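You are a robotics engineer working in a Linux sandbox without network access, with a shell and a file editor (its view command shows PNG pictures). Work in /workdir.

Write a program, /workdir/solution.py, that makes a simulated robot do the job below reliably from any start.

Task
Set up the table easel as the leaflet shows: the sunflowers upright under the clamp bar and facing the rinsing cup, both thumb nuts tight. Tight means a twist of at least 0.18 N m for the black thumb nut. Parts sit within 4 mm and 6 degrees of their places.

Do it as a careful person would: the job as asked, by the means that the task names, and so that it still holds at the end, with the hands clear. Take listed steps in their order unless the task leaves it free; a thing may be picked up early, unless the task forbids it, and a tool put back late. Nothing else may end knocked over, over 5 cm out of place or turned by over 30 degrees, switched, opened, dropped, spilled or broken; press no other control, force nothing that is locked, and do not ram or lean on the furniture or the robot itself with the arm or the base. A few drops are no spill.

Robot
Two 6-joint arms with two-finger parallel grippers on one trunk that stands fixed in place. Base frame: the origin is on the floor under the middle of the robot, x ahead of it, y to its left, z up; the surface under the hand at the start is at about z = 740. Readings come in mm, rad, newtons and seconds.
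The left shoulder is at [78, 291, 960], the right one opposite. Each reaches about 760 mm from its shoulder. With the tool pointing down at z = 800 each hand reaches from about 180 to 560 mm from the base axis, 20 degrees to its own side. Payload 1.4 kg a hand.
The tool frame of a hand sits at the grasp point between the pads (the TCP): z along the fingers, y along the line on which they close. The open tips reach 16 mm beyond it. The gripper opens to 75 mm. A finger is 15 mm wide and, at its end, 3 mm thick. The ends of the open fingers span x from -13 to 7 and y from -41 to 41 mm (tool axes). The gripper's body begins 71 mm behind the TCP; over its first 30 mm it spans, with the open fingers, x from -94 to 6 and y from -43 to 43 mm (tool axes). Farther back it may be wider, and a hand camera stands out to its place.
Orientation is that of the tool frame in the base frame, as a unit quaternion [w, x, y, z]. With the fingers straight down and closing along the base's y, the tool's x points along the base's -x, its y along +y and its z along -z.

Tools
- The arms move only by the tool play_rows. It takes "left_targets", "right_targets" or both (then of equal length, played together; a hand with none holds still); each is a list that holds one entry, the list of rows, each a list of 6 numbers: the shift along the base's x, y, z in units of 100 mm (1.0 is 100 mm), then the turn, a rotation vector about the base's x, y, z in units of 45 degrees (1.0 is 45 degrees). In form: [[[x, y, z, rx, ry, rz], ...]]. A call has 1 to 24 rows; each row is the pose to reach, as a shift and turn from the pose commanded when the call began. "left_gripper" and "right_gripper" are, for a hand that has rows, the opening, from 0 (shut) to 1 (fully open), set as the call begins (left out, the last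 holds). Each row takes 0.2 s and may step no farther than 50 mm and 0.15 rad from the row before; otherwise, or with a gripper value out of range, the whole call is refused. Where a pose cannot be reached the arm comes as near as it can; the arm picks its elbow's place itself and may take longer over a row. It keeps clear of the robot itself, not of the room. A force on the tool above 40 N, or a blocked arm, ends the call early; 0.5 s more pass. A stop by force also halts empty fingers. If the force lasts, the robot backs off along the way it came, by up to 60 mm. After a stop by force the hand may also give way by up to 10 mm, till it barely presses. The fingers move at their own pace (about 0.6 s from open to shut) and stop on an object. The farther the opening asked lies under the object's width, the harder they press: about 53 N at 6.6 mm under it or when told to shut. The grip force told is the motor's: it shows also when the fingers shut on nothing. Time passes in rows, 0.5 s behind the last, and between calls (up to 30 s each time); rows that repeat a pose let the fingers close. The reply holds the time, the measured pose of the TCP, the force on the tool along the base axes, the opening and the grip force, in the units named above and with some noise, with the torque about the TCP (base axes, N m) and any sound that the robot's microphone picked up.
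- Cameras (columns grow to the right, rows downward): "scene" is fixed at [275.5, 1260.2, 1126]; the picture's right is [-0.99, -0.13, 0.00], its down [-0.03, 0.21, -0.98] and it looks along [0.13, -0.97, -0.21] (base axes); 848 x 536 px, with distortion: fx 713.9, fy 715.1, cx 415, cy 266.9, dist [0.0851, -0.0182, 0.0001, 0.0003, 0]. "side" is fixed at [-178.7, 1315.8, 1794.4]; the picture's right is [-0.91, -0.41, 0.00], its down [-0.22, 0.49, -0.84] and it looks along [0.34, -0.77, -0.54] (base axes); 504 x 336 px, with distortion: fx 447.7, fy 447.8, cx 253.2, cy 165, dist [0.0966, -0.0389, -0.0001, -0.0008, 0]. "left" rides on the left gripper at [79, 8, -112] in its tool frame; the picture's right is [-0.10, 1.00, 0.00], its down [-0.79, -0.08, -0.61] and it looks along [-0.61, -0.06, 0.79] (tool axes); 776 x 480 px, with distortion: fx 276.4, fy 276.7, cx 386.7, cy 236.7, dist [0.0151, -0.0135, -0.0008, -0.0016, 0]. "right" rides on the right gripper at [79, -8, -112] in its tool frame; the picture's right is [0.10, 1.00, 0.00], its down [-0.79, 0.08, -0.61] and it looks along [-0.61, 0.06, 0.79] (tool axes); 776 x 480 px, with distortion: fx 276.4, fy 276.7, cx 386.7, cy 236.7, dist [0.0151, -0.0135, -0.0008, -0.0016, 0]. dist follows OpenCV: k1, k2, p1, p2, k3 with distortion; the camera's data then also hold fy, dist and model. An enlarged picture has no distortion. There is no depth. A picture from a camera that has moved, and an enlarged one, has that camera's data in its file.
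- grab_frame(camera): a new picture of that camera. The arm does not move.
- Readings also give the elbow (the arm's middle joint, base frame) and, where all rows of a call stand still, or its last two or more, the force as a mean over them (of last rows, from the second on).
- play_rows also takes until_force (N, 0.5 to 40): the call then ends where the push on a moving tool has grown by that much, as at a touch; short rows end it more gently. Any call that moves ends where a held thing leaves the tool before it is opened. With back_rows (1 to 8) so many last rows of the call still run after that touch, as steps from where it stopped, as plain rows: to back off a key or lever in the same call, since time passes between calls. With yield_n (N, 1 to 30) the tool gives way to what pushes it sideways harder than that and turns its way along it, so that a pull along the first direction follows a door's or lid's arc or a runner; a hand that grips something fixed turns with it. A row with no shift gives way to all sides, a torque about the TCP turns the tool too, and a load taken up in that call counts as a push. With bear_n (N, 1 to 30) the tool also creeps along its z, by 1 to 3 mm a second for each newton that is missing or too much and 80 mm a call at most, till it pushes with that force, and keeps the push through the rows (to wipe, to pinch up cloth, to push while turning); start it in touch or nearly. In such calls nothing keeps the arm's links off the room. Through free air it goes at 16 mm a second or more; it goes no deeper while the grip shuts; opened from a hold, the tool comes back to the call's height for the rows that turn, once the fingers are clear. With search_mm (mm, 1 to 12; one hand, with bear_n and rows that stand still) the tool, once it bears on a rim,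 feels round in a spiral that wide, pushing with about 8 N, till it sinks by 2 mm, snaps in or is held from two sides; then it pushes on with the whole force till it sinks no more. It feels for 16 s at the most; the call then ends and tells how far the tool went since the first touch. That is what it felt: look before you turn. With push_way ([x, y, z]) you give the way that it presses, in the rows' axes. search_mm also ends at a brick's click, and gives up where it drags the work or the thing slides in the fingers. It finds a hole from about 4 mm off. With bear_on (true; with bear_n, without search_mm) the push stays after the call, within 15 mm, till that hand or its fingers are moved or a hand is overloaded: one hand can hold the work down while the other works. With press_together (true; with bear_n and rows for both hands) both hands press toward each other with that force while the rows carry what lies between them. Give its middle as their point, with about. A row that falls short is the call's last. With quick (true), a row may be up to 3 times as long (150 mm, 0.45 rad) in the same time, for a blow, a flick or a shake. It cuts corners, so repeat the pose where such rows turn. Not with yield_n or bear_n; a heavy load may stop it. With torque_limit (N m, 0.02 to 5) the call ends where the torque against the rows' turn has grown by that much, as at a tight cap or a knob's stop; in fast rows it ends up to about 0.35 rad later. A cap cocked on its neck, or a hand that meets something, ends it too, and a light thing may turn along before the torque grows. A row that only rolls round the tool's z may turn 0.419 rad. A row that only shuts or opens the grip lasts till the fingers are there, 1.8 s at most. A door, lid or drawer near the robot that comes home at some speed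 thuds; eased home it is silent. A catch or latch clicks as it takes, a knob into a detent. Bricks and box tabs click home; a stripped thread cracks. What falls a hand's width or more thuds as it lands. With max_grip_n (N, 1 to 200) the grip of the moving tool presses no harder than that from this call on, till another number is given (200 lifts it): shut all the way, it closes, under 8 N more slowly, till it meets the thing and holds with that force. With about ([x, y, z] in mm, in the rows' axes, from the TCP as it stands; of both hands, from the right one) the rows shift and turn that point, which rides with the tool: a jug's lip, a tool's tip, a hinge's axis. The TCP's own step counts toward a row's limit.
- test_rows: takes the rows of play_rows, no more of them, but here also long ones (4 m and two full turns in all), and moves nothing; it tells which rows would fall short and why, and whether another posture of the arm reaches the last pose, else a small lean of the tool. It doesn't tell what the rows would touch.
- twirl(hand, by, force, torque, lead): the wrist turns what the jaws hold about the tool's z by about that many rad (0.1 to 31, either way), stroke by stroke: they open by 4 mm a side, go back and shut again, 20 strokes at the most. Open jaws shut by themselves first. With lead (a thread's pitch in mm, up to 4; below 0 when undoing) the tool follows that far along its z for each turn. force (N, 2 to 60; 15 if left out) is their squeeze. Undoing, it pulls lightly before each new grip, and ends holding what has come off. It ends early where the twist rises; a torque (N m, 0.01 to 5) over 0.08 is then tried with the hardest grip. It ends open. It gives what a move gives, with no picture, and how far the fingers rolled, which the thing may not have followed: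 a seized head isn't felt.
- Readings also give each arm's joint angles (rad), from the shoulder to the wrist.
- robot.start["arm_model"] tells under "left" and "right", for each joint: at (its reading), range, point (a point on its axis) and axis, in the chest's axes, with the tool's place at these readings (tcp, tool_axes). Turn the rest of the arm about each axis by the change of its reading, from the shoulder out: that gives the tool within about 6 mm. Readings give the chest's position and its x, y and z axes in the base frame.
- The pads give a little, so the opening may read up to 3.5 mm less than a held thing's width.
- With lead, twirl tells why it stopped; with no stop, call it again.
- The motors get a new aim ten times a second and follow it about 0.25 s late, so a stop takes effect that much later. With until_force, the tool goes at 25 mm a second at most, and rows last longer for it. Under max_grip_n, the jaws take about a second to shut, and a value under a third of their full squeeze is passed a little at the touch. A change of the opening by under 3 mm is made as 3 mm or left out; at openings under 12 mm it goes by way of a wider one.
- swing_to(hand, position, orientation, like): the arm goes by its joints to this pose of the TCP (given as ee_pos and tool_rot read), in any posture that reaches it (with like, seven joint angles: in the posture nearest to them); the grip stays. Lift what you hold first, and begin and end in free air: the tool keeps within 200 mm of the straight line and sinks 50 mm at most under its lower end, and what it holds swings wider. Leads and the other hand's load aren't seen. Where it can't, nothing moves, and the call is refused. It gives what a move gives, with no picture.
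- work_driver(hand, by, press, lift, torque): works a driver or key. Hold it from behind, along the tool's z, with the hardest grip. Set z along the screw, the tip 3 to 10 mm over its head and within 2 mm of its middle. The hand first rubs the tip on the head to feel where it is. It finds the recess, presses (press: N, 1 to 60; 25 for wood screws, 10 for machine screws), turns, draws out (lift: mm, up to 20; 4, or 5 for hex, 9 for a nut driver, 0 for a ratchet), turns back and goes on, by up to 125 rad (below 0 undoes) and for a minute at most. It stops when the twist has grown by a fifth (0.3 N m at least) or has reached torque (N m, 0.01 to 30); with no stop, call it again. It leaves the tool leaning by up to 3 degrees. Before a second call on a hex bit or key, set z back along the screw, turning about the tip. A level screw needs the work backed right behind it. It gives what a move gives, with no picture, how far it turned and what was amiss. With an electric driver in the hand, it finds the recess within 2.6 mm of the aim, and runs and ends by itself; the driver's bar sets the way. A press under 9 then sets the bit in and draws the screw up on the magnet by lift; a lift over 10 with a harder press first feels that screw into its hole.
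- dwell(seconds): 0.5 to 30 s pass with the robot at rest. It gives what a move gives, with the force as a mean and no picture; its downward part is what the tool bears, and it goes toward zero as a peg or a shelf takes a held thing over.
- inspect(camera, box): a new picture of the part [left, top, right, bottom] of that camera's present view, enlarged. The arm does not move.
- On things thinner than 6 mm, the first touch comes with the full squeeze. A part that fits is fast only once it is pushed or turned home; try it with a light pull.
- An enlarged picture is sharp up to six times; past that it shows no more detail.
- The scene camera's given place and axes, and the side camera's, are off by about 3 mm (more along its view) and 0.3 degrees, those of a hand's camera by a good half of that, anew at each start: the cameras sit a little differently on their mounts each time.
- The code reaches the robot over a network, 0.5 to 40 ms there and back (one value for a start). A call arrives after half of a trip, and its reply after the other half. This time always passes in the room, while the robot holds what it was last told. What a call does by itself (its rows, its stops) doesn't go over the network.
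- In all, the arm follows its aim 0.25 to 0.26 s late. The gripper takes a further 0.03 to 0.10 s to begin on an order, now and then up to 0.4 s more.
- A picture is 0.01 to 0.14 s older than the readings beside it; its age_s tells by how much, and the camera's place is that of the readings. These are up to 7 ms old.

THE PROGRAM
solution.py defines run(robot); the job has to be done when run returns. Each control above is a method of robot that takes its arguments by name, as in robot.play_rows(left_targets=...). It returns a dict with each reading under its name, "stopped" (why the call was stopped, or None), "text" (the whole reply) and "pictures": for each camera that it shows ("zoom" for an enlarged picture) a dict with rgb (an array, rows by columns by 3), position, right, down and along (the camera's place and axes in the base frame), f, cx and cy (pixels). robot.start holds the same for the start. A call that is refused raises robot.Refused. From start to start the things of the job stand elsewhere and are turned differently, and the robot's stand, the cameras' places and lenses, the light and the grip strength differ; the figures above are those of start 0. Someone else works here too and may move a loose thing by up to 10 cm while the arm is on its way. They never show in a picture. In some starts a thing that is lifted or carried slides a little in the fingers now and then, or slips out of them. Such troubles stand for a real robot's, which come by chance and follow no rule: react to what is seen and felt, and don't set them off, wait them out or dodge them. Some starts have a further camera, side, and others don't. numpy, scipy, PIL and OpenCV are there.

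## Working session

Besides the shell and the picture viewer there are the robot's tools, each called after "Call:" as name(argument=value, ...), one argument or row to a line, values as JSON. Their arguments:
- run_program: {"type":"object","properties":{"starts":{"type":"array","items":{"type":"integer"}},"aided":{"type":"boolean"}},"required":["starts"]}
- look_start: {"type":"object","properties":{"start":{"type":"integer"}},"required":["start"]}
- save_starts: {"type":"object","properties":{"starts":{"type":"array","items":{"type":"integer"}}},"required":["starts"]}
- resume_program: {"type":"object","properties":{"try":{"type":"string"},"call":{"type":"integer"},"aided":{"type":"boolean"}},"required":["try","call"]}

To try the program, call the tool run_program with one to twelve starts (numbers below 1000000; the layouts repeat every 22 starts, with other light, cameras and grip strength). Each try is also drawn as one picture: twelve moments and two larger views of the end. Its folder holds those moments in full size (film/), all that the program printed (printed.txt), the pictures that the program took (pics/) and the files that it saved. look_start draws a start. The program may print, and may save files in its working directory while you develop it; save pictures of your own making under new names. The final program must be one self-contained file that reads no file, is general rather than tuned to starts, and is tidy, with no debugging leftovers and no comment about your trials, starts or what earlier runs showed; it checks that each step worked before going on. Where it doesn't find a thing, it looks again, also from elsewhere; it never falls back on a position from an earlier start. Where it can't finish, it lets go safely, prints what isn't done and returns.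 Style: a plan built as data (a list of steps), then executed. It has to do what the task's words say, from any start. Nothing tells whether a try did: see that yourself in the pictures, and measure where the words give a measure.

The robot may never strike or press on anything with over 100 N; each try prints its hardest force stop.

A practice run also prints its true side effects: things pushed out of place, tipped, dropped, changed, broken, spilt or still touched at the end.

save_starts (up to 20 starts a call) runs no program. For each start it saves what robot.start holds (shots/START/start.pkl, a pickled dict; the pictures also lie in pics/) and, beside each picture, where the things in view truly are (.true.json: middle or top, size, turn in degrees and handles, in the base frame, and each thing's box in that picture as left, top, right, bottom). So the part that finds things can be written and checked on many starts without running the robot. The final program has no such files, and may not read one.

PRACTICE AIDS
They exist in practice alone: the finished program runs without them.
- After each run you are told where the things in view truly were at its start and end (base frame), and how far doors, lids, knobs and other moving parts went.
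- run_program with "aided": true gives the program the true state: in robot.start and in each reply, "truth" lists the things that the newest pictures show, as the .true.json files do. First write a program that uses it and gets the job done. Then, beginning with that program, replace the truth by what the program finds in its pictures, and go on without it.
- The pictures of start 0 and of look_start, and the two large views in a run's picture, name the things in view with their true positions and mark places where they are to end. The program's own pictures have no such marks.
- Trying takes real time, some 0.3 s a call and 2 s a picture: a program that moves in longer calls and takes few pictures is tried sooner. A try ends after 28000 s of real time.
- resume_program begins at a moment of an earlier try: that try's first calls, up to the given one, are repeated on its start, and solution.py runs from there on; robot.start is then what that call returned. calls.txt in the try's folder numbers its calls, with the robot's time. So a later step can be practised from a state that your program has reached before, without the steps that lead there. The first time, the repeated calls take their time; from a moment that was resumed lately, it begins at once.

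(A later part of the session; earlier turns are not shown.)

```bash
cd /workdir; cat src/k_nuts.py src/l_job.py
```

```text
# ---------------------------------------------------------------- turning the nuts

THREAD, LEAD = 6.2, 1.0
TWIST, DRAG = 0.3, 0.15
Effort = namedtuple("Effort", "grip press")
SPIN, DRAW = Effort(20.0, 2.0), Effort(200.0, 7.0)


class Wrench:
    """Turns a nut about its stud, stroke by stroke."""

    def __init__(self, hands):
        self.hands, self.rig, self.world, self.planner = hands, hands.rig, hands.world, hands.planner

    @staticmethod
    def arc(seat, tool, start, end):
        """The poses of a tool that goes clockwise round a nut's seat from one angle to another."""
        angles = np.linspace(start, end, int(abs(end - start) / 0.135) + 2)
        return np.array([seat @ pose(R=rot(-EZ * a)) @ tool for a in angles])

    def turn(self, hand, seat, tool, start, end, press, **options):
        """Turn the gripped nut while pressing on it; tells why the arm stopped, if it did."""
        return self.rig.bear(hand, self.arc(seat, tool, start, end)[1:], seat[:3, 3], -press * EZ, **options)

    def start(self, hand):
        """Work the held nut onto the tip of its stud, give it a first turn and let go."""
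        hands, part = self.hands, self.world.held(hand)
        (mouth, play), = SEATS[part.name].mouths
        if not hands.caught(part):
            hands.align(hand, part, mouth, play)
        for _ in range(4):
            if not hands.caught(part):
                hands.sink(hand, part, THREAD + 0.7, 2.5)
                hands.examine(hand, part, 1.0)
        if hands.caught(part):
            seat = hands.seat(part, hands.height(part) - 0.5)
            hands.check(hand, self.turn(hand, seat, inv(part.local), 0.0, FIRST_STROKE * NOTCH, SPIN.press))
            hands.examine(hand, part, 1.0)
        if not hands.caught(part):
            raise Setback("the nut does not go on its stud")
        hands.release(hand, hands.foot)
        hands.suppose(part, THREAD - LEAD * FIRST_STROKE * NOTCH / (2 * math.pi))

    def tighten(self, part):
        """Spin a nut down its thread, draw it tight and look that it sits on the bar."""
        hands, height = self.hands, np.clip(self.hands.height(part), 0.0, THREAD)
        hold, stroke = self.planner.stroke(part, height / 2)
        hand, twists, stiff = hold.hand, [DRAG] * 3, False
        self.approach(part, hold, height, stroke)
        for _ in range(int((height + 3.0) / LEAD * 2 * math.pi / stroke)):
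            near = stiff or height < 0.45 + LEAD * stroke / (2 * math.pi)
            seat = self.take(part, hold, max(height, 0.0), (DRAW if near else SPIN).grip)
            if near:
                twist = self.draw(hand, seat, hold.tool, stroke, twists)
            else:
                twist, stiff = 0.0, self.turn(hand, seat, hold.tool, 0.0, stroke, SPIN.press, torque_limit=TWIST)
            hands.open(hand, hold.width)
            angle = -yaw_of(inv(seat) @ self.world.tool(hand) @ inv(hold.tool))
            angle = np.clip(wrap(angle - stroke / 2) + stroke / 2, 0.0, stroke)
            height -= LEAD * angle / (2 * math.pi)
            if twist >= TWIST:
                print(f"A thumb nut is drawn tight with {twist:.2f} N m.")
                hands.withdraw(hand)
                return hands.inspect(part, [hand, OTHER[hand]] + hands.eyes.fixed)
            hands.slide(hand, *self.arc(seat, hold.tool, angle, 0.0)[1:], pace=1.0)
            hands.suppose(part, max(height, 0.0))
            hands.disturb(2.0 if near or stiff else 0.6)
            hands.confirm([hands.foot], [hand] + ["scene", OTHER[hand]] * bool(near or stiff), hands.focus(part, 0.0))
        raise Setback("the nut does not get tight")

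    def approach(self, part, hold, height, stroke):
        hands, world, hand = self.hands, self.world, hold.hand
        arc = world.joints(hand, self.arc(hands.seat(part, height), hold.tool, 0.0, stroke))
        above = world.joints(hand, backoff(hands.seat(part, height) @ hold.tool, 55.0))
        hands.travel(hand, above, hold.width + SNUG, arc)
        hands.disturb(2.0)
        hands.confirm([hands.foot], [hand, "scene"], hands.focus(part, 0.0))
        hands.slide(hand, backoff(hands.seat(part, height) @ hold.tool, 15.0), pace=0.4)
        hands.confirm([hands.foot], [hand], hands.focus(part, 0.0))
        hands.slide(hand, hands.seat(part, height) @ hold.tool, pace=0.3)

    def take(self, part, hold, height, force):
        """Shut the fingers on a nut that is on its stud; returns the nut's seat at that height."""
        seat = self.hands.seat(part, height)
        self.rig.settle(hold.hand, seat @ hold.tool, seat[:3, 3], 1.4, 1.5, 2)
        if not self.hands.squeeze(hold.hand, hold.width, force):
            self.rig.grip(hold.hand, hold.width + GAPE)
            part.sure = False
            raise Setback("the fingers did not get hold of the nut")
        return seat

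    def draw(self, hand, seat, tool, stroke, twists):
        """Turn in small steps until the twist, less the arm's own drag, comes up to TWIST; returns that twist."""
        angle, recent = 0.0, [0.0, 0.0]
        while angle < stroke and min(recent[-2:]) < TWIST:
            step = min((2.0 if recent[-1] > 0.1 else 6.0) * DEG, stroke - angle + 1e-6)
            self.hands.check(hand, self.turn(hand, seat, tool, angle, angle + step, DRAW.press))
            reply, lever = self.rig.reply, self.world.tool(hand)[:3, 3] - seat[:3, 3]
            twist = reply[hand + "_ft_torque"][2] + np.cross(lever / 1000, reply[hand + "_contact_force"])[2]
            recent.append(twist - np.median(twists))
            twists += [twist] * int(recent[-1] < 0.1)
            angle += step
        return min(recent[-2:])
# ---------------------------------------------------------------- the job

Step = namedtuple("Step", "text action part")
ATTEMPTS = 8
LOOKOUTS = [{hand: inverse(hand, pose((x, y * s, z), tool_axes(heading * s, lean))) for hand, s in SIDE.items()}
            for x, y, z, heading, lean in ((330, 280, 1080, -0.15, 0.6), (300, 440, 1080, 0.2, 0.55),
                                           (420, 200, 1100, -0.3, 0.5))]


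def succeeds(text, action, *arguments, tries=1):
    """Try something; whatever keeps it from working is reported, so that the arms can still be brought to safety."""
    for _ in range(tries):
        try:
            action(*arguments)
            return True
        except Exception as trouble:
            print(f"{text}: {trouble}")
    return False


class Job:
    """The actions that the plan's steps are made of; each can be taken up again after a setback."""

    def __init__(self, robot):
        self.world = World(robot.start)
        self.rig, self.planner = Rig(robot, self.world), Planner(self.world)
        self.eyes, self.finder = Eyes(self.rig), Finder(self.rig)
        self.hands = Hands(self.rig, self.eyes, self.planner)
        self.wrench, self.foot = Wrench(self.hands), self.hands.foot

    # Finding

    def look_from(self, postures, thorough=False):
        """Take each free hand to the first of its postures that it has a way to, and look."""
        for hand, some in postures.items():
            for q in () if self.world.held(hand) else some:
                space = self.hands.space(hand)
                way = space.clearance(q[None])[0] > CRUISE and space.route(self.world.q[hand], q, 120)
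                if way:
                    self.hands.go(hand, way)
                    break
        self.finder.scan(list(SIDE) + self.eyes.fixed, thorough)

    def locate(self, parts):
        """Find those of the parts whose place is not known, looking from ever more places."""
        for round_ in range(len(LOOKOUTS) + 3):
            for part in parts:
                if not part.sure and part.parent is self.foot and self.foot.sure:
                    self.hands.trace(part)
            missing = [part for part in parts if not part.sure]
            if not missing:
                return
            postures = {hand: [q] for hand, q in LOOKOUTS[round_ - 1].items()} if 0 < round_ <= len(LOOKOUTS) else {}
            if round_ > len(LOOKOUTS) and missing[0].last is not None:
                target = np.r_[missing[0].last[:2], TABLE]
                postures = {hand: self.eyes.viewpoints(hand, target, (330,), (45, 70))[round_ % 2::6] for hand in SIDE}
            self.look_from(postures, thorough=round_ > 1)
        missing = [part.kind for part in parts if not part.sure]
        if missing:
            raise Setback("cannot find the " + ", ".join(missing))

    # Steps

    def survey(self, _):
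        self.look_from({})
        self.look_from({hand: [q] for hand, q in LOOKOUTS[0].items()})
        self.locate([self.foot] + [self.world.parts[name] for name in SEATS])
        self.planner.rim = self.finder.rim()

    def take_stock(self, part):
        """Free the hands and make sure of the foot and of the parts from this one on; returns their names."""
        names = list(SEATS)[list(SEATS).index(part.name):]
        self.empty_hands()
        self.locate([self.foot] + [self.world.parts[name] for name in names])
        return names

    def gather(self, part):
        """While the foot is bare, bring nearer those parts from this one on that the easel will get in the way of."""
        for _ in range(4):
            names = self.take_stock(part)
            move = Siting(self.planner).early_move(self.world.place(self.foot), names)
            if not move:
                break
            self.hands.convey(move)

    def site(self, part):
        """Move the foot if the steps from this part on are easier with it elsewhere; tells whether it did."""
        names, siting = self.take_stock(part), Siting(self.planner)
        move = siting.best(self.world.place(self.foot), names)[1]
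        if not move or siting.rating(move[1][-1], part.name) == HOPELESS:
            return False
        self.hands.move_foot(*move)
        return True

    def fetch(self, part):
        """Get a part in hand, by a hold with which it can go on to its place; returns the hand."""
        hands, planner = self.hands, self.planner
        for _ in range(6):
            self.locate([self.foot, part])
            for hand in SIDE:
                if self.world.held(hand) is part and (hands.engaged(part) or hands.prospects(hand).max() > NONE):
                    return hand
            self.empty_hands()
            if part.parent is self.foot:
                move = planner.regrip(part, hands.seat(part), planner.scene(part))
            else:
                move = planner.transfer(part, self.world.place(self.foot), planner.scene(part))
            if isinstance(move, Hold):
                hands.grasp(part, move)
            elif move:
                hands.convey(move)
            elif not self.site(part):
                break
        raise Setback(f"found no way to take the {part.kind} to its place")

    def fit(self, part):
        hands = self.hands
        self.locate([self.foot, part])
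        if part.parent is self.foot and hands.height(part) < 3.0:
            return hands.inspect(part, self.eyes.fixed + list(SIDE))
        hand = self.fetch(part)
        if not hands.engaged(part):
            hands.bring(hand)
        hands.insert(hand)
        hands.release(hand, self.foot)
        hands.inspect(part, ["scene", OTHER[hand], hand])

    def screw(self, part):
        self.locate([self.foot, part])
        if part.parent is not self.foot:
            hand = self.fetch(part)
            if not self.hands.engaged(part):
                self.hands.bring(hand)
            self.wrench.start(hand)
        self.wrench.tighten(part)

    def finish(self, _):
        self.locate([self.foot])
        self.stand_back()
        self.hands.disturb(1.0)
        self.hands.confirm([self.foot], self.eyes.fixed)

    # When something goes wrong

    def set_aside(self, hand):
        self.hands.put_down(hand, self.planner.aside(self.hands.grips[hand], self.world.held(hand)))

    def empty_hands(self):
        for hand in SIDE:
            if self.world.held(hand):
                self.set_aside(hand)

    def stand_back(self):
        self.empty_hands()
        for hand in SIDE:
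            self.hands.park(hand)

    def recover(self, attempt):
        """Look round and free the arms for another try; every other time a held part is put down, to be taken anew."""
        hands, world = self.hands, self.world
        self.look_from({})
        for hand in SIDE:
            part = world.held(hand)
            if part is self.foot:
                spot = flat_pose(*world.place(part)[:2, 3], yaw_of(world.place(part)))
                hands.touch_down(hand, spot)
                hands.let_stand(hand, spot)
            elif part and hands.caught(part):
                hands.release(hand, self.foot).sure = False
            elif part:
                if hands.engaged(part):
                    hands.lift_out(hand)
                if attempt % 2 and part.kind != "canvas":
                    self.set_aside(hand)
            elif hands.space(hand).clearance(world.q[hand][None])[0] < 12:
                if self.rig.reply[hand + "_grasp_force"] > 3.0:
                    hands.open(hand, world.opening[hand])
                hands.withdraw(hand)

    def carry_out(self, step):
        """Do a step, trying again after each setback, with ever more varied grasps; tells whether it is done."""
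        for attempt in range(ATTEMPTS):
            self.planner.whim = 0.8 * max(attempt - 1, 0)
            if succeeds(step.text, step.action, self, self.world.parts.get(step.part)):
                return True
            succeeds("make ready again", self.recover, attempt, tries=2)
        succeeds("let go and stand back", self.stand_back, tries=3)
        return False


PLAN = [Step("find the parts", Job.survey, None),
        Step("stand the foot within reach", Job.site, "post1"),
        Step("lay the other parts within reach", Job.gather, "ledge"),
        Step("put the first upright into the foot", Job.fit, "post1"),
        Step("put the second upright into the foot", Job.fit, "post2"),
        Step("stand the easel within reach", Job.site, "ledge"),
        Step("slide the ledge down the uprights", Job.fit, "ledge"),
        Step("stand the canvas in the ledge", Job.fit, "canvas"),
        Step("slide the clamp bar onto the canvas", Job.fit, "clamp"),
        Step("put the head bar on the studs", Job.fit, "head"),
        Step("tighten the first thumb nut", Job.screw, "nut1"),
        Step("tighten the second thumb nut", Job.screw, "nut2"),
        Step("set the rinsing cup in its recess", Job.fit, "cup"),
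        Step("take the hands clear", Job.finish, None)]


def run(robot):
    job = Job(robot)
    for done, step in enumerate(PLAN):
        if not job.carry_out(step):
            print("Not done: " + "; ".join(step.text for step in PLAN[done:]))
            return
    print("The easel is set up.")
```

```bash
cd /workdir; for n in 101 103 104 108 109 111; do echo "=== $n"; cut -c1-200 runs/030_start$n/printed.txt | head -40; done
```

```text
=== 101
GAVE UP: tighten the first thumb nut | 11 setbacks ['slide the ledge down the uprights: the ledge slipped out of the fingers', 'slide the clamp bar onto the canvas: the clamp slipped out of the finger
=== 103
GAVE UP: tighten the first thumb nut | 12 setbacks ['put the first upright into the foot: the post slipped out of the fingers', 'put the first upright into the foot: the post slipped out of the finger
=== 104
GAVE UP: tighten the second thumb nut | 12 setbacks ['put the first upright into the foot: the post is not where it was expected', 'slide the ledge down the uprights: the ledge slipped out of the fing
=== 108
GAVE UP: tighten the second thumb nut | 10 setbacks ['slide the ledge down the uprights: the ledge slipped out of the fingers', 'tighten the first thumb nut: the nut slipped out of the fingers']
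=== 109
GAVE UP: slide the ledge down the uprights | 9 setbacks ['put the second upright into the foot: the post slipped out of the fingers', 'slide the ledge down the uprights: the ledge slipped out of the f
=== 111
GAVE UP: slide the clamp bar onto the canvas | 12 setbacks ['put the first upright into the foot: the post slipped out of the fingers', 'put the second upright into the foot: the post slipped out of t
```

```bash
cd /workdir; cat src/i_tfind.py; cat exp/drop.py
```

```text
# ---------------------------------------------------------------- finding the parts

MAP_CELL, MAP_CORNER, MAP_SIZE = 3.0, np.array([150.0, -690.0]), (460, 290)
ROUGH = np.diag(doubt((6.0, 6.0, 5.0), (2.5, 2.5, 3.0)) ** 2)
CANVAS_RISE = 6.0
Guess = namedtuple("Guess", "score backing pose outline picture")


def map_points(level):
    y, x = np.indices(MAP_SIZE) * MAP_CELL
    return np.dstack([x + MAP_CORNER[0], y + MAP_CORNER[1], np.full(MAP_SIZE, TABLE + level)])


class Outline:
    """The footprint of a part that rests on the table in one way."""

    def __init__(self, kind, turn):
        shape, rest = SHAPES[kind], pose(R=rot(turn))
        bodies = [apply(rest, solid.corners) for solid in shape.solids[:2 if kind == "post" else None]]
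        lo, hi = np.vstack(bodies).min(0), np.vstack(bodies).max(0)
        shift, top = -np.r_[(lo + hi)[:2] / 2, lo[2]], hi[2] - lo[2]
        self.rest, self.bodies = shifted(rest, shift), [corners + shift for corners in bodies]
        self.paint = dict(nut="black", cup="grey").get(kind, "wood")
        self.levels = (1, PLATE_TOP) if kind == "foot" else (0.3 * top, top - 1)
        upright = kind in ("nut", "cup") and abs(rest[2, 2]) > 0.9
        self.headings = np.arange(0, 1 if upright else 360 if kind == "foot" else 180, 5) * DEG
        self.flips = (0.0,) if upright or kind in ("foot", "head", "block") else (0.0, math.pi)
        self.half = int(np.linalg.norm(np.vstack(self.bodies)[:, :2], axis=1).max() / MAP_CELL) + 6

    def template(self, heading):
        inside = np.zeros((2 * self.half + 1,) * 2, np.uint8)
        for corners in self.bodies:
            cells = (corners @ rot(EZ * heading).T)[:, :2] / MAP_CELL + self.half
            cv2.fillConvexPoly(inside, cv2.convexHull(np.rint(cells * 16).astype(np.int32)), 1, shift=4)
        ring = (cv2.distanceTransform(1 - inside, cv2.DIST_L2, 3) < 4.2) & (inside == 0)
        return (inside / inside.sum() - ring / ring.sum()).astype(np.float32)

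    def scores(self, picture, mask):
        """A map for each heading: up to 1 for the paint within the outline, and 1 for its lack around it."""
        column = np.min([picture.mapped(mask, level) for level in self.levels], axis=0)
        for heading in self.headings:
            yield cv2.filter2D(column, -1, self.template(heading), borderType=cv2.BORDER_CONSTANT)


class Face:
    """The same for a standing part that is known by one flat face, given by its lower and upper middles."""

    headings, flips = np.arange(0, 360, 5) * DEG, (0.0,)

    def __init__(self, paint, half, low, high, front=-1, rise=0.0):
        self.paint, self.front, self.rest = paint, front, pose(rise * EZ)
        low, high = np.array(low) + rise * EZ, np.array(high) + rise * EZ
        step, across = 9.0 * unit(high - low), np.linspace(9.0 - half, half - 9.0, 5)
        inside, outside = [(x, 1 / 15) for x in across], [(x, -1 / 16) for x in across]
        sides = [(x, -1 / 16) for x in (-half - 9.0, half + 9.0)]
        self.rows = [(low - step, outside), (high + step, outside)]
        self.rows += [(middle, inside + sides) for middle in (low + step, (low + high) / 2, high - step)]

    def scores(self, picture, mask):
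        rim, sight = 100, picture.world.camera(picture.camera)[:3, 3] - map_points(0.0)
        levels = [np.pad(picture.mapped(mask, middle[2]), rim) for middle, _ in self.rows]
        for heading in self.headings:
            total, R = np.zeros(MAP_SIZE, np.float32), rot(EZ * heading)
            for level, (middle, points) in zip(levels, self.rows):
                for x, weight in points:
                    i, j = np.rint((R @ (middle + x * EX))[:2] / MAP_CELL).astype(int) + rim
                    total += weight * level[j:j + MAP_SIZE[0], i:i + MAP_SIZE[1]]
            yield total * (sight @ R[:, 1] * self.front > -60.0)


OUTLINES = dict({kind: [Outline(kind, turn) for turn in turns] for kind, turns in RESTS.items()},
                leaflet=[Face("paper", 210.0, (0, 0, 2.0), (0, 152, 264.0))],
                canvas=[Face("sky", 90.0, (0, -7.5, 22), (0, -7.5, 130), -1, CANVAS_RISE),
                        Face("paper", 90.0, (0, 7.5, 12), (0, 7.5, 130), 1, CANVAS_RISE)])


def blobs(mask, least, convex=True):
    """The outlines of a mask's patches of at least so many pixels, the largest first."""
    contours = cv2.findContours(mask.astype(np.uint8), cv2.RETR_EXTERNAL, cv2.CHAIN_APPROX_SIMPLE)[0]
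    contours = [c for c in sorted(contours, key=cv2.contourArea, reverse=True) if cv2.contourArea(c) >= least]
    return [cv2.convexHull(c) for c in contours] if convex else contours


def filled(outlines, size):
    mask = np.zeros(size, np.uint8)
    for outline in outlines:
        cv2.fillPoly(mask, [outline], 1)
    return mask


class Picture:
    """A view's colours, sorted into kinds of paint and laid out as maps of the table."""

    def __init__(self, world, view, camera):
        self.world, self.view, self.camera = world, view, camera
        rgb = view.smooth + 6.0
        tones = np.dstack([np.log(rgb[..., 0] / rgb[..., 1]), np.log(rgb[..., 2] / rgb[..., 1]), np.log(rgb.mean(-1))])
        samples = self.mapped(tones, 0.0)[60:-60, 50:150].reshape(-1, 3)
        samples = samples[samples[:, 0] < -0.1]
        table = np.median(samples, axis=0) if len(samples) > 200 else np.array([-0.23, -0.13, 4.7])
        red, blue, light = np.moveaxis(tones - table, -1, 0)
        coloured, wood = (np.hypot(red, blue) - 0.1) / 0.05, (red - blue - 0.4) / 0.12
        grey, sky = np.minimum(coloured, -wood), (blue - red > 0.06) & (light > -0.3)
        paper, sky = (cv2.morphologyEx(mask.astype(np.uint8), cv2.MORPH_CLOSE, np.ones((5, 5), np.uint8))
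                      for mask in ((grey > 0) & (light > -0.15) & ~sky, sky))
        paints = dict(wood=wood, grey=grey, black=np.minimum(-wood, (-0.42 - light) / 0.12),
                      table=np.minimum(-coloured, (light + 0.35) / 0.1),
                      sky=2.0 * filled(blobs(sky, 60), red.shape) - 1,
                      paper=2.0 * filled(blobs(paper, 400, convex=False), red.shape) - 1)
        self.paints = {name: np.clip(mask, -1, 1).astype(np.float32) for name, mask in paints.items()}

    def mapped(self, image, level):
        """An image as it falls on the level plane at this height over the table; 0 where it shows nothing."""
        P = apply(inv(self.world.camera(self.camera)), map_points(level).reshape(-1, 3))
        uv = np.where(self.view.shows(P)[:, None], self.view.project(P), -9.0)
        uv = uv.astype(np.float32).reshape(MAP_SIZE + (2,))
        return cv2.remap(image, uv[..., 0], uv[..., 1], cv2.INTER_LINEAR)

    def table(self):
        """Map cells at the rim of the largest patch of bare table."""
        bare = cv2.erode((self.mapped(self.paints["table"], 0.0) > 0).astype(np.uint8), np.ones((5, 5), np.uint8))
        return blobs(bare, 1500)[:1]

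    def uncovered(self):
        """Where the picture shows neither the robot nor a part that is known already."""
        free, back = np.ones(self.view.rgb.shape[:2], np.uint8), inv(self.world.camera(self.camera))
        for owner, bodies in self.world.screens(self.camera).items():
            for solid, T, grow in bodies if getattr(owner, "kind", None) != "block" else ():
                P = apply(back @ T, solid.corners * (grow if solid is BALL else 1.0))
                if (P[:, 2] > 5).sum() > 2:
                    cv2.fillConvexPoly(free, cv2.convexHull(self.view.project(P[P[:, 2] > 5]).astype(np.int32)), 0)
        return cv2.erode(free, np.ones((3, 3), np.uint8))

    def ratings(self, outline):
        """For each map cell: the outline's best score there, and at which heading."""
        best, headings = np.zeros(MAP_SIZE, np.float32), np.zeros(MAP_SIZE)
        mask = self.paints[outline.paint] * self.uncovered()
        for heading, scores in zip(outline.headings, outline.scores(self, mask)):
            headings[scores > best] = heading
            np.maximum(best, scores, out=best)
        return best, headings


def guesses(outline, pictures, table):
    """The best spots for an outline in each picture, with the backing that the other pictures give them."""
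    ratings, found = [picture.ratings(outline) for picture in pictures], []
    for picture, (scores, headings) in zip(pictures, ratings):
        left = scores * table
        for _ in range(3):
            j, i = np.unravel_index(left.argmax(), MAP_SIZE)
            near = [other[max(j - 5, 0):j + 6, max(i - 5, 0):i + 6].max()
                    for other, _ in ratings if other is not scores]
            if left[j, i] > 0.6:
                T = flat_pose(*(MAP_CORNER + MAP_CELL * np.array([i, j])), headings[j, i])
                backing = sum(max(score - 0.8, 0.0) for score in near)
                found.append(Guess(float(left[j, i]), backing, T, outline, picture))
            left[max(j - 10, 0):j + 11, max(i - 10, 0):i + 11] = 0.0
    return found


class Finder:
    """Looks over the table for parts whose place is not known."""

    def __init__(self, rig):
        self.rig, self.world, self.patches = rig, rig.world, []

    def scan(self, cameras, thorough=False):
        """Take pictures and look in them for every part whose place is not known; if thorough, also for fallen ones."""
        world, views = self.world, [(self.rig.picture(camera), camera) for camera in cameras]
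        fits = [world.see(view, camera) for view, camera in views]
        for part in world.present():
            some = [fit[part.name] for fit in fits if part.name in fit]
            unseen = some and max(fit.found for fit in some) < 0.4 and max(fit.expected for fit in some) > 12
            if unseen and part.parent is None:
                part.sure = False
        pictures = [Picture(world, view, camera) for view, camera in views]
        self.patches += [patch for picture in pictures for patch in picture.table()]
        table = filled([cv2.convexHull(np.vstack(self.patches))] if self.patches else [], MAP_SIZE)
        for part in world.parts.values():
            hidden_block = part.kind == "block" and not world.parts["canvas"].sure
            if part.sure or world.carrier(part) or hidden_block or part.parent and not thorough:
                continue
            if self.find(part, pictures, OUTLINES[part.kind][:None if thorough or part.dropped else 1], table):
                found = [part] + self.under(part)
                for view, camera in views:
                    world.see(view, camera, found)

    def rim(self):
        """Points on the table: where things stand, and well within the bare patch on which three pictures agree."""
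        votes = sum((filled([patch], MAP_SIZE) for patch in self.patches), np.zeros(MAP_SIZE))
        inner = blobs(cv2.erode((votes > 2).astype(np.uint8), np.ones((15, 15), np.uint8)), 1500)[:1]
        return np.vstack([apply(self.world.place(part), part.shape.corners)[:, :2] for part in self.world.present()]
                         + [MAP_CORNER + MAP_CELL * cells[:, 0] for cells in inner])

    def under(self, part):
        """The canvas stands on its block."""
        block = self.world.parts["block"]
        if part.kind != "canvas":
            return []
        spot = flat_pose(*part.local[:2, 3], yaw_of(part.local))
        self.world.put(block, None, spot, doubt((8, 4, 0.05), (0.02, 0.02, 2)))
        return [block]

    def trials(self, part, guess, view):
        """Fits of a guess's possible poses to a view, the best first, each as (share found, pose)."""
        world, camera = self.world, guess.picture.camera
        bodies, results = besides(world.screens(camera), part), []
        for flip in guess.outline.flips:
            T = guess.pose @ flat_pose(0, 0, flip, 0) @ guess.outline.rest
            fit = align(view, world.camera(camera), part.shape, T, self.leeway(part), bodies + self.stand(part, T))
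            results.append((fit.found * fit.expected / (fit.expected + 1.0) if fit else 0.0, T))
        return sorted(results, key=lambda result: -result[0])

    @staticmethod
    def leeway(part):
        return ROUGH * dict(leaflet=6, canvas=2).get(part.kind, 1)

    @staticmethod
    def stand(part, T):
        return [(SHAPES["block"].solids[0], shifted(T, -CANVAS_RISE * EZ), 0.0)] if part.kind == "canvas" else []

    def find(self, part, pictures, outlines, table):
        """Try the likeliest spots for a part, each in an enlarged picture."""
        world, spots = self.world, [guess for outline in outlines for guess in guesses(outline, pictures, table)]
        spots = sorted(spots, key=lambda guess: -guess.score - 0.5 * guess.backing)[:3 + 2 * len(outlines)]
        ranks = [self.trials(part, g, g.picture.view)[0][0] + 0.4 * g.score + 0.1 * g.backing for g in spots]
        for k in np.argsort(ranks)[::-1][:3]:
            guess, camera = spots[k], spots[k].picture.camera
            corners = apply(inv(world.camera(camera)) @ guess.pose @ guess.outline.rest,
                            part.shape.middle + (part.shape.corners - part.shape.middle) * (1 + 25 / part.shape.radius))
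            box = world.lens[camera].box(corners)
            if ranks[k] < 0.9 or box is None:
                continue
            view = self.rig.picture(camera, box)
            alike = [g for g in spots
                     if g.picture is guess.picture and np.linalg.norm((g.pose - guess.pose)[:3, 3]) < 20]
            found, T = max((trial for g in alike for trial in self.trials(part, g, view)), key=lambda trial: trial[0])
            least = 0.5 if part.kind == "leaflet" else 0.64
            if found > least and found + 0.4 * guess.score + 0.1 * guess.backing > 1.2:
                self.adopt(part, T, view, camera)
                return True
        return False

    def adopt(self, part, T, view, camera):
        world, askew = self.world, 2.5 * part.dropped
        unevenness = doubt((0.02, 0.02, 0.3), (2.0, 0.1, 0.02)) if part.kind == "canvas" else doubt(0.05, 0.02)
        world.put(part, None, T, unevenness)
        world.loosen(part, doubt((25, 25, askew), (askew, askew, 6)), pose(apply(T, part.shape.middle)))
        screens = {**world.screens(camera), "stand": self.stand(part, T)}
        J, fit = world.fit(view, camera, part, screens, self.leeway(part))
        if fit:
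            world.take_in(part, J, fit)
DROP = dict(todo=None)
_go = Hands.go
def _truth(name):
    kind = dict(post='upright', ledge='ledge', clamp='clamp', head='head bar', nut='thumb nut', cup='cup', canvas='canvas')[PARTS[name]]
    return [(t['centre'], t.get('yaw'), t.get('tilt')) for t in RIG[0].robot.truth if kind in t['name']]
def _go_and_drop(self, hand, way, opening=None):
    part = self.world.held(hand)
    if DROP['todo'] is None:
        DROP['rng'] = rng = np.random.default_rng(int(time.time() * 1000) % 2 ** 31)
        DROP['todo'] = set(open('/workdir/drop.txt').read().split())
        DROP['todo'] = {n.rstrip('?') for n in DROP['todo'] if n[-1] != '?' or rng.random() < 0.5}
    if way is None or not part or part.name not in DROP['todo'] or len(way) < 2: return _go(self, hand, way, opening)
    DROP['todo'].discard(part.name)
    a, b = self.world.q[hand], way[1]
    d, r = gap(forward(hand, a), forward(hand, b)); rows = max(np.linalg.norm(d) / 29, np.linalg.norm(r) / 0.087, 1)
    f = min(DROP['rng'].uniform(1.0, 3.0) / rows, 0.8)
    self.rig.follow(hand, [a + f * (b - a)], 0.7)
    T = self.world.place(part)
    print(f'   DROP {part.name} at {apply(T, part.shape.middle).round()} up {T[:3, 2]}')
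    self.rig.follow(hand, [a + min(f + 2.5 / rows, 1.0) * (b - a)], 0.7, opening=min(self.grips[hand].width + 12, 75.0))
    self.rig.grip(hand, 0.0, 3)
    self.check(hand, None)
Hands.go = _go_and_drop
def _located(s, r, parts):
    for p in parts:
        if p.dropped and p.sure:
            T = s.world.place(p); print(f'   FOUND {p.name} {apply(T, p.shape.middle).round()} x {T[:3, 0]} up {T[:3, 2]} TRUTH {_truth(p.name)}')
traced(Job, 'locate', _located, False)
```

```bash
cd /workdir; for n in 101 103 104 108 109 111; do echo "=== $n"; grep -nE "DROP|FOUND|^[a-z].*: " runs/030_start$n/log.txt | cut -c1-260 | awk 'BEGIN{l=""}{k=$0; sub(/^[0-9]+:/,"",k); if(k!=l) print; l=k}' | head -32; done
```

```text
=== 101
189:   DROP ledge at [ 321. -422.  832.] up [ 0.02 -0.    1.  ]
193:slide the ledge down the uprights: the ledge slipped out of the fingers
208:   FOUND ledge [ 315. -415.  753.] x [0.04 1.   0.  ] up [ 0. -0.  1.] TRUTH [([313.0, -418.0, 753.0], 88.0, 0)]
336:   DROP clamp at [ 408. -441.  818.] up [ 0.01 -0.01  1.  ]
340:slide the clamp bar onto the canvas: the clamp slipped out of the fingers
351:   FOUND clamp [ 408. -440.  749.] x [ 0.18 -0.98 -0.  ] up [-0. -0.  1.] TRUTH [([405.0, -443.0, 749.0], -80.0, 0)]
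434:   DROP head at [505. 176. 798.] up [0.03 0.02 1.  ]
438:put the head bar on the studs: the head slipped out of the fingers
449:   FOUND head [502. 178. 747.] x [ 1.    0.09 -0.  ] up [ 0.   -0.01  1.  ] TRUTH [([502.0, 173.0, 747.0], -175.0, 0)]
507:   DROP nut1 at [399. 210. 823.] up [0.01 0.01 1.  ]
511:tighten the first thumb nut: the nut slipped out of the fingers
522:   FOUND nut1 [362. 175. 747.] x [ 1.   -0.   -0.01] up [0.01 0.02 1.  ] TRUTH [([365.0, 187.0, 747.0], -83.0, 180), ([257.0, 285.0, 747.0], -3.0, 0)]
625:tighten the first thumb nut: the fingers did not get hold of the nut
1047:tighten the first thumb nut: the nut does not get tight
=== 103
88:put the first upright into the foot: the post slipped out of the fingers
99:   FOUND post1 [368. -58. 747.] x [-0.01 -1.   -0.01] up [ 1.   -0.01 -0.01] TRUTH [([420.0, -111.0, 747.0], -89.0, 90), ([367.0, -60.0, 747.0], -91.0, 90)]
113:   DROP post1 at [370. -45. 773.] up [ 0.99 -0.12  0.05]
117:put the first upright into the foot: the post slipped out of the fingers
128:   FOUND post1 [370. -45. 748.] x [-0.19 -0.98  0.  ] up [ 0.98 -0.19 -0.  ] TRUTH [([420.0, -111.0, 747.0], -89.0, 90), ([370.0, -47.0, 747.0], -101.0, 90)]
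189:put the second upright into the foot: the post slipped out of the fingers
200:   FOUND post2 [ 425. -112.  747.] x [-0.09 -1.   -0.01] up [ 1.   -0.09 -0.  ] TRUTH [([424.0, -114.0, 747.0], -95.0, 90), ([367.0, -316.0, 874.0], -120.0, 0)]
213:   DROP post2 at [440. -91. 790.] up [ 0.98 -0.13  0.13]
217:put the second upright into the foot: the post slipped out of the fingers
228:   FOUND post2 [439. -97. 747.] x [-0.4  -0.92 -0.01] up [ 0.92 -0.4  -0.  ] TRUTH [([438.0, -99.0, 747.0], -114.0, 90), ([367.0, -316.0, 874.0], -120.0, 0)]
559:   DROP nut1 at [300. 140. 828.] up [-0.03  0.    1.  ]
563:tighten the first thumb nut: the nut slipped out of the fingers
574:   FOUND nut1 [368. 125. 744.] x [ 1.    0.02 -0.01] up [0.01 0.02 1.  ] TRUTH [([529.0, -63.0, 747.0], 13.0, 0), ([368.0, 124.0, 747.0], -112.0, 180)]
578:tighten the first thumb nut: found no way to take the nut to its place
585:   FOUND nut1 [368. 126. 744.] x [ 1.    0.02 -0.01] up [0.01 0.01 1.  ] TRUTH [([529.0, -63.0, 747.0], 13.0, 0), ([368.0, 124.0, 747.0], -112.0, 180)]
589:tighten the first thumb nut: found no way to take the nut to its place
596:   FOUND nut1 [368. 126. 744.] x [ 1.    0.02 -0.01] up [0.01 0.01 1.  ] TRUTH [([529.0, -63.0, 747.0], 13.0, 0), ([368.0, 124.0, 747.0], -112.0, 180)]
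600:tighten the first thumb nut: found no way to take the nut to its place
607:   FOUND nut1 [368. 126. 744.] x [ 1.    0.02 -0.02] up [0.02 0.01 1.  ] TRUTH [([529.0, -63.0, 747.0], 13.0, 0), ([368.0, 124.0, 747.0], -112.0, 180)]
611:tighten the first thumb nut: found no way to take the nut to its place
618:   FOUND nut1 [368. 126. 744.] x [ 1.    0.02 -0.02] up [0.02 0.01 1.  ] TRUTH [([529.0, -63.0, 747.0], 13.0, 0), ([368.0, 124.0, 747.0], -112.0, 180)]
622:tighten the first thumb nut: found no way to take the nut to its place
629:   FOUND nut1 [368. 126. 744.] x [ 1.    0.03 -0.02] up [0.02 0.01 1.  ] TRUTH [([529.0, -63.0, 747.0], 13.0, 0), ([368.0, 124.0, 747.0], -112.0, 180)]
633:tighten the first thumb nut: found no way to take the nut to its place
640:   FOUND nut1 [368. 126. 744.] x [ 1.    0.03 -0.02] up [0.02 0.01 1.  ] TRUTH [([529.0, -63.0, 747.0], 13.0, 0), ([368.0, 124.0, 747.0], -112.0, 180)]
644:tighten the first thumb nut: found no way to take the nut to its place
=== 104
77:put the first upright into the foot: the post is not where it was expected
245:   DROP ledge at [ 295. -161.  845.] up [ 0.05 -0.03  1.  ]
249:slide the ledge down the uprights: the ledge slipped out of the fingers
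260:   FOUND ledge [ 306. -161.  753.] x [ 0.2  -0.98  0.  ] up [0. 0. 1.] TRUTH [([313.0, -162.0, 753.0], -78.0, 0)]
407:   DROP clamp at [ 379. -429.  800.] up [-0.02  0.06  1.  ]
411:slide the clamp bar onto the canvas: the clamp slipped out of the fingers
422:   FOUND clamp [ 380. -430.  748.] x [ 0.33 -0.94 -0.01] up [-0.01 -0.01  1.  ] TRUTH [([386.0, -431.0, 749.0], -71.0, 0)]
534:   DROP head at [322. 277. 810.] up [ 0.01 -0.01  1.  ]
538:put the head bar on the studs: the head slipped out of the fingers
549:   FOUND head [331. 279. 746.] x [-0.18  0.98 -0.  ] up [-0.  0.  1.] TRUTH [([337.0, 278.0, 747.0], 101.0, 0)]
852:   DROP nut2 at [650. 241. 871.] up [-0.03 -0.01  1.  ]
856:tighten the second thumb nut: the nut slipped out of the fingers
867:   FOUND nut2 [783. 316. 748.] x [ 1.   -0.   -0.01] up [ 0.01 -0.01  1.  ] TRUTH [([656.0, 240.0, 870.0], 114.0, 2), ([389.0, 81.0, 1001.0], 17.0, 0)]
871:tighten the second thumb nut: found no way to take the nut to its place
878:   FOUND nut2 [784. 316. 747.] x [ 1.   -0.   -0.01] up [ 0.01 -0.01  1.  ] TRUTH [([656.0, 240.0, 870.0], 114.0, 2), ([389.0, 81.0, 1001.0], 17.0, 0)]
882:tighten the second thumb nut: found no way to take the nut to its place
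889:   FOUND nut2 [785. 316. 747.] x [ 1.   -0.   -0.01] up [ 0.01 -0.01  1.  ] TRUTH [([656.0, 240.0, 870.0], 114.0, 2), ([389.0, 81.0, 1001.0], 17.0, 0)]
893:tighten the second thumb nut: found no way to take the nut to its place
900:   FOUND nut2 [785. 316. 747.] x [ 1.   -0.   -0.01] up [ 0.01 -0.01  1.  ] TRUTH [([656.0, 240.0, 870.0], 114.0, 2), ([389.0, 81.0, 1001.0], 17.0, 0)]
904:tighten the second thumb nut: found no way to take the nut to its place
911:   FOUND nut2 [786. 316. 747.] x [ 1. -0. -0.] up [ 0.   -0.01  1.  ] TRUTH [([656.0, 240.0, 870.0], 114.0, 2), ([389.0, 81.0, 1001.0], 17.0, 0)]
915:tighten the second thumb nut: found no way to take the nut to its place
922:   FOUND nut2 [786. 316. 747.] x [ 1. -0. -0.] up [ 0.   -0.01  1.  ] TRUTH [([656.0, 240.0, 870.0], 114.0, 2), ([389.0, 81.0, 1001.0], 17.0, 0)]
926:tighten the second thumb nut: found no way to take the nut to its place
933:   FOUND nut2 [786. 316. 747.] x [ 1. -0. -0.] up [ 0.   -0.01  1.  ] TRUTH [([656.0, 240.0, 870.0], 114.0, 2), ([389.0, 81.0, 1001.0], 17.0, 0)]
937:tighten the second thumb nut: found no way to take the nut to its place
=== 108
218:   DROP ledge at [ 320. -476.  808.] up [-0.11 -0.03  0.99]
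222:slide the ledge down the uprights: the ledge slipped out of the fingers
233:   FOUND ledge [ 320. -477.  753.] x [ 0.16 -0.99 -0.  ] up [-0. -0.  1.] TRUTH [([316.0, -477.0, 753.0], -81.0, 0)]
495:   DROP nut1 at [574. 165. 804.] up [ 0.02 -0.01  1.  ]
499:tighten the first thumb nut: the nut slipped out of the fingers
510:   FOUND nut1 [579. 157. 746.] x [ 1.   -0.02  0.02] up [-0.02  0.01  1.  ] TRUTH [([574.0, 156.0, 747.0], -39.0, 0), ([692.0, 154.0, 747.0], 110.0, 0)]
767:   DROP nut2 at [645.  97. 782.] up [ 0.02 -0.03  1.  ]
771:tighten the second thumb nut: the nut slipped out of the fingers
782:   FOUND nut2 [623. 120. 746.] x [ 1.   -0.    0.05] up [-0.05  0.01  1.  ] TRUTH [([380.0, -107.0, 1001.0], -49.0, 0), ([641.0, 96.0, 782.0], 96.0, 2)]
920:tighten the second thumb nut: the fingers did not get hold of the nut
1343:tighten the second thumb nut: the nut does not get tight
=== 109
145:put the second upright into the foot: the post slipped out of the fingers
156:   FOUND post2 [448.  83. 747.] x [ 0.07 -1.    0.  ] up [ 1.    0.07 -0.  ] TRUTH [([490.0, -217.0, 874.0], -61.0, 0), ([443.0, 79.0, 747.0], -86.0, 90)]
287:slide the ledge down the uprights: the ledge slipped out of the fingers
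318:   FOUND ledge [ 358. -287.  749.] x [-0.17  0.99 -0.01] up [-0.12 -0.01  0.99] TRUTH [([349.0, -285.0, 761.0], 100.0, 23)]
322:slide the ledge down the uprights: found no way to take the ledge to its place
329:   FOUND ledge [ 359. -288.  748.] x [-0.17  0.99 -0.01] up [-0.14 -0.01  0.99] TRUTH [([349.0, -285.0, 761.0], 100.0, 23)]
333:slide the ledge down the uprights: found no way to take the ledge to its place
340:   FOUND ledge [ 360. -289.  747.] x [-0.17  0.99 -0.01] up [-0.15 -0.01  0.99] TRUTH [([349.0, -285.0, 761.0], 100.0, 23)]
344:slide the ledge down the uprights: found no way to take the ledge to its place
351:   FOUND ledge [ 361. -289.  746.] x [-0.17  0.99 -0.01] up [-0.16 -0.02  0.99] TRUTH [([349.0, -285.0, 761.0], 100.0, 23)]
355:slide the ledge down the uprights: found no way to take the ledge to its place
362:   FOUND ledge [ 362. -290.  746.] x [-0.17  0.99 -0.01] up [-0.18 -0.02  0.98] TRUTH [([349.0, -285.0, 761.0], 100.0, 23)]
366:slide the ledge down the uprights: found no way to take the ledge to its place
373:   FOUND ledge [ 363. -290.  745.] x [-0.17  0.99 -0.01] up [-0.19 -0.02  0.98] TRUTH [([349.0, -285.0, 761.0], 100.0, 23)]
377:slide the ledge down the uprights: found no way to take the ledge to its place
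384:   FOUND ledge [ 363. -290.  745.] x [-0.17  0.99 -0.01] up [-0.2  -0.02  0.98] TRUTH [([349.0, -285.0, 761.0], 100.0, 23)]
388:slide the ledge down the uprights: found no way to take the ledge to its place
=== 111
89:   DROP post1 at [433. 164. 792.] up [ 0.99 -0.01  0.1 ]
93:put the first upright into the foot: the post slipped out of the fingers
104:   FOUND post1 [433. 174. 747.] x [ 0.11 -0.99  0.01] up [0.99 0.11 0.  ] TRUTH [([411.0, 91.0, 747.0], -73.0, 90), ([431.0, 176.0, 747.0], -84.0, 90)]
165:   DROP post2 at [413.  64. 788.] up [0.98 0.19 0.07]
169:put the second upright into the foot: the post slipped out of the fingers
180:   FOUND post2 [412.  69. 747.] x [ 0.27 -0.96  0.01] up [ 0.96  0.27 -0.  ] TRUTH [([409.0, 71.0, 747.0], -74.0, 90), ([523.0, -111.0, 874.0], -166.0, 0)]
264:   DROP ledge at [ 669. -341.  839.] up [-0.04 -0.    1.  ]
268:slide the ledge down the uprights: the ledge slipped out of the fingers
279:   FOUND ledge [ 662. -343.  754.] x [ 0.21 -0.98 -0.  ] up [ 0. -0.  1.] TRUTH [([658.0, -341.0, 753.0], -78.0, 0)]
296:   FOUND ledge [ 663. -343.  753.] x [ 0.2  -0.98 -0.  ] up [-0.01 -0.    1.  ] TRUTH [([660.0, -340.0, 753.0], -79.0, 0)]
329:   FOUND ledge [ 663. -343.  753.] x [ 0.19 -0.98 -0.  ] up [-0.01 -0.    1.  ] TRUTH [([660.0, -340.0, 753.0], -79.0, 0)]
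345:   FOUND ledge [ 606. -237.  753.] x [ 0.24 -0.97  0.  ] up [-0.01 -0.    1.  ] TRUTH [([602.0, -234.0, 753.0], -76.0, 0)]
360:   FOUND ledge [ 584. -124.  753.] x [ 0.19 -0.98  0.  ] up [-0.01  0.    1.  ] TRUTH [([580.0, -121.0, 753.0], -79.0, 0)]
372:slide the ledge down the uprights: found no way to take the ledge to its place
525:slide the clamp bar onto the canvas: the clamp is not where it was expected
```

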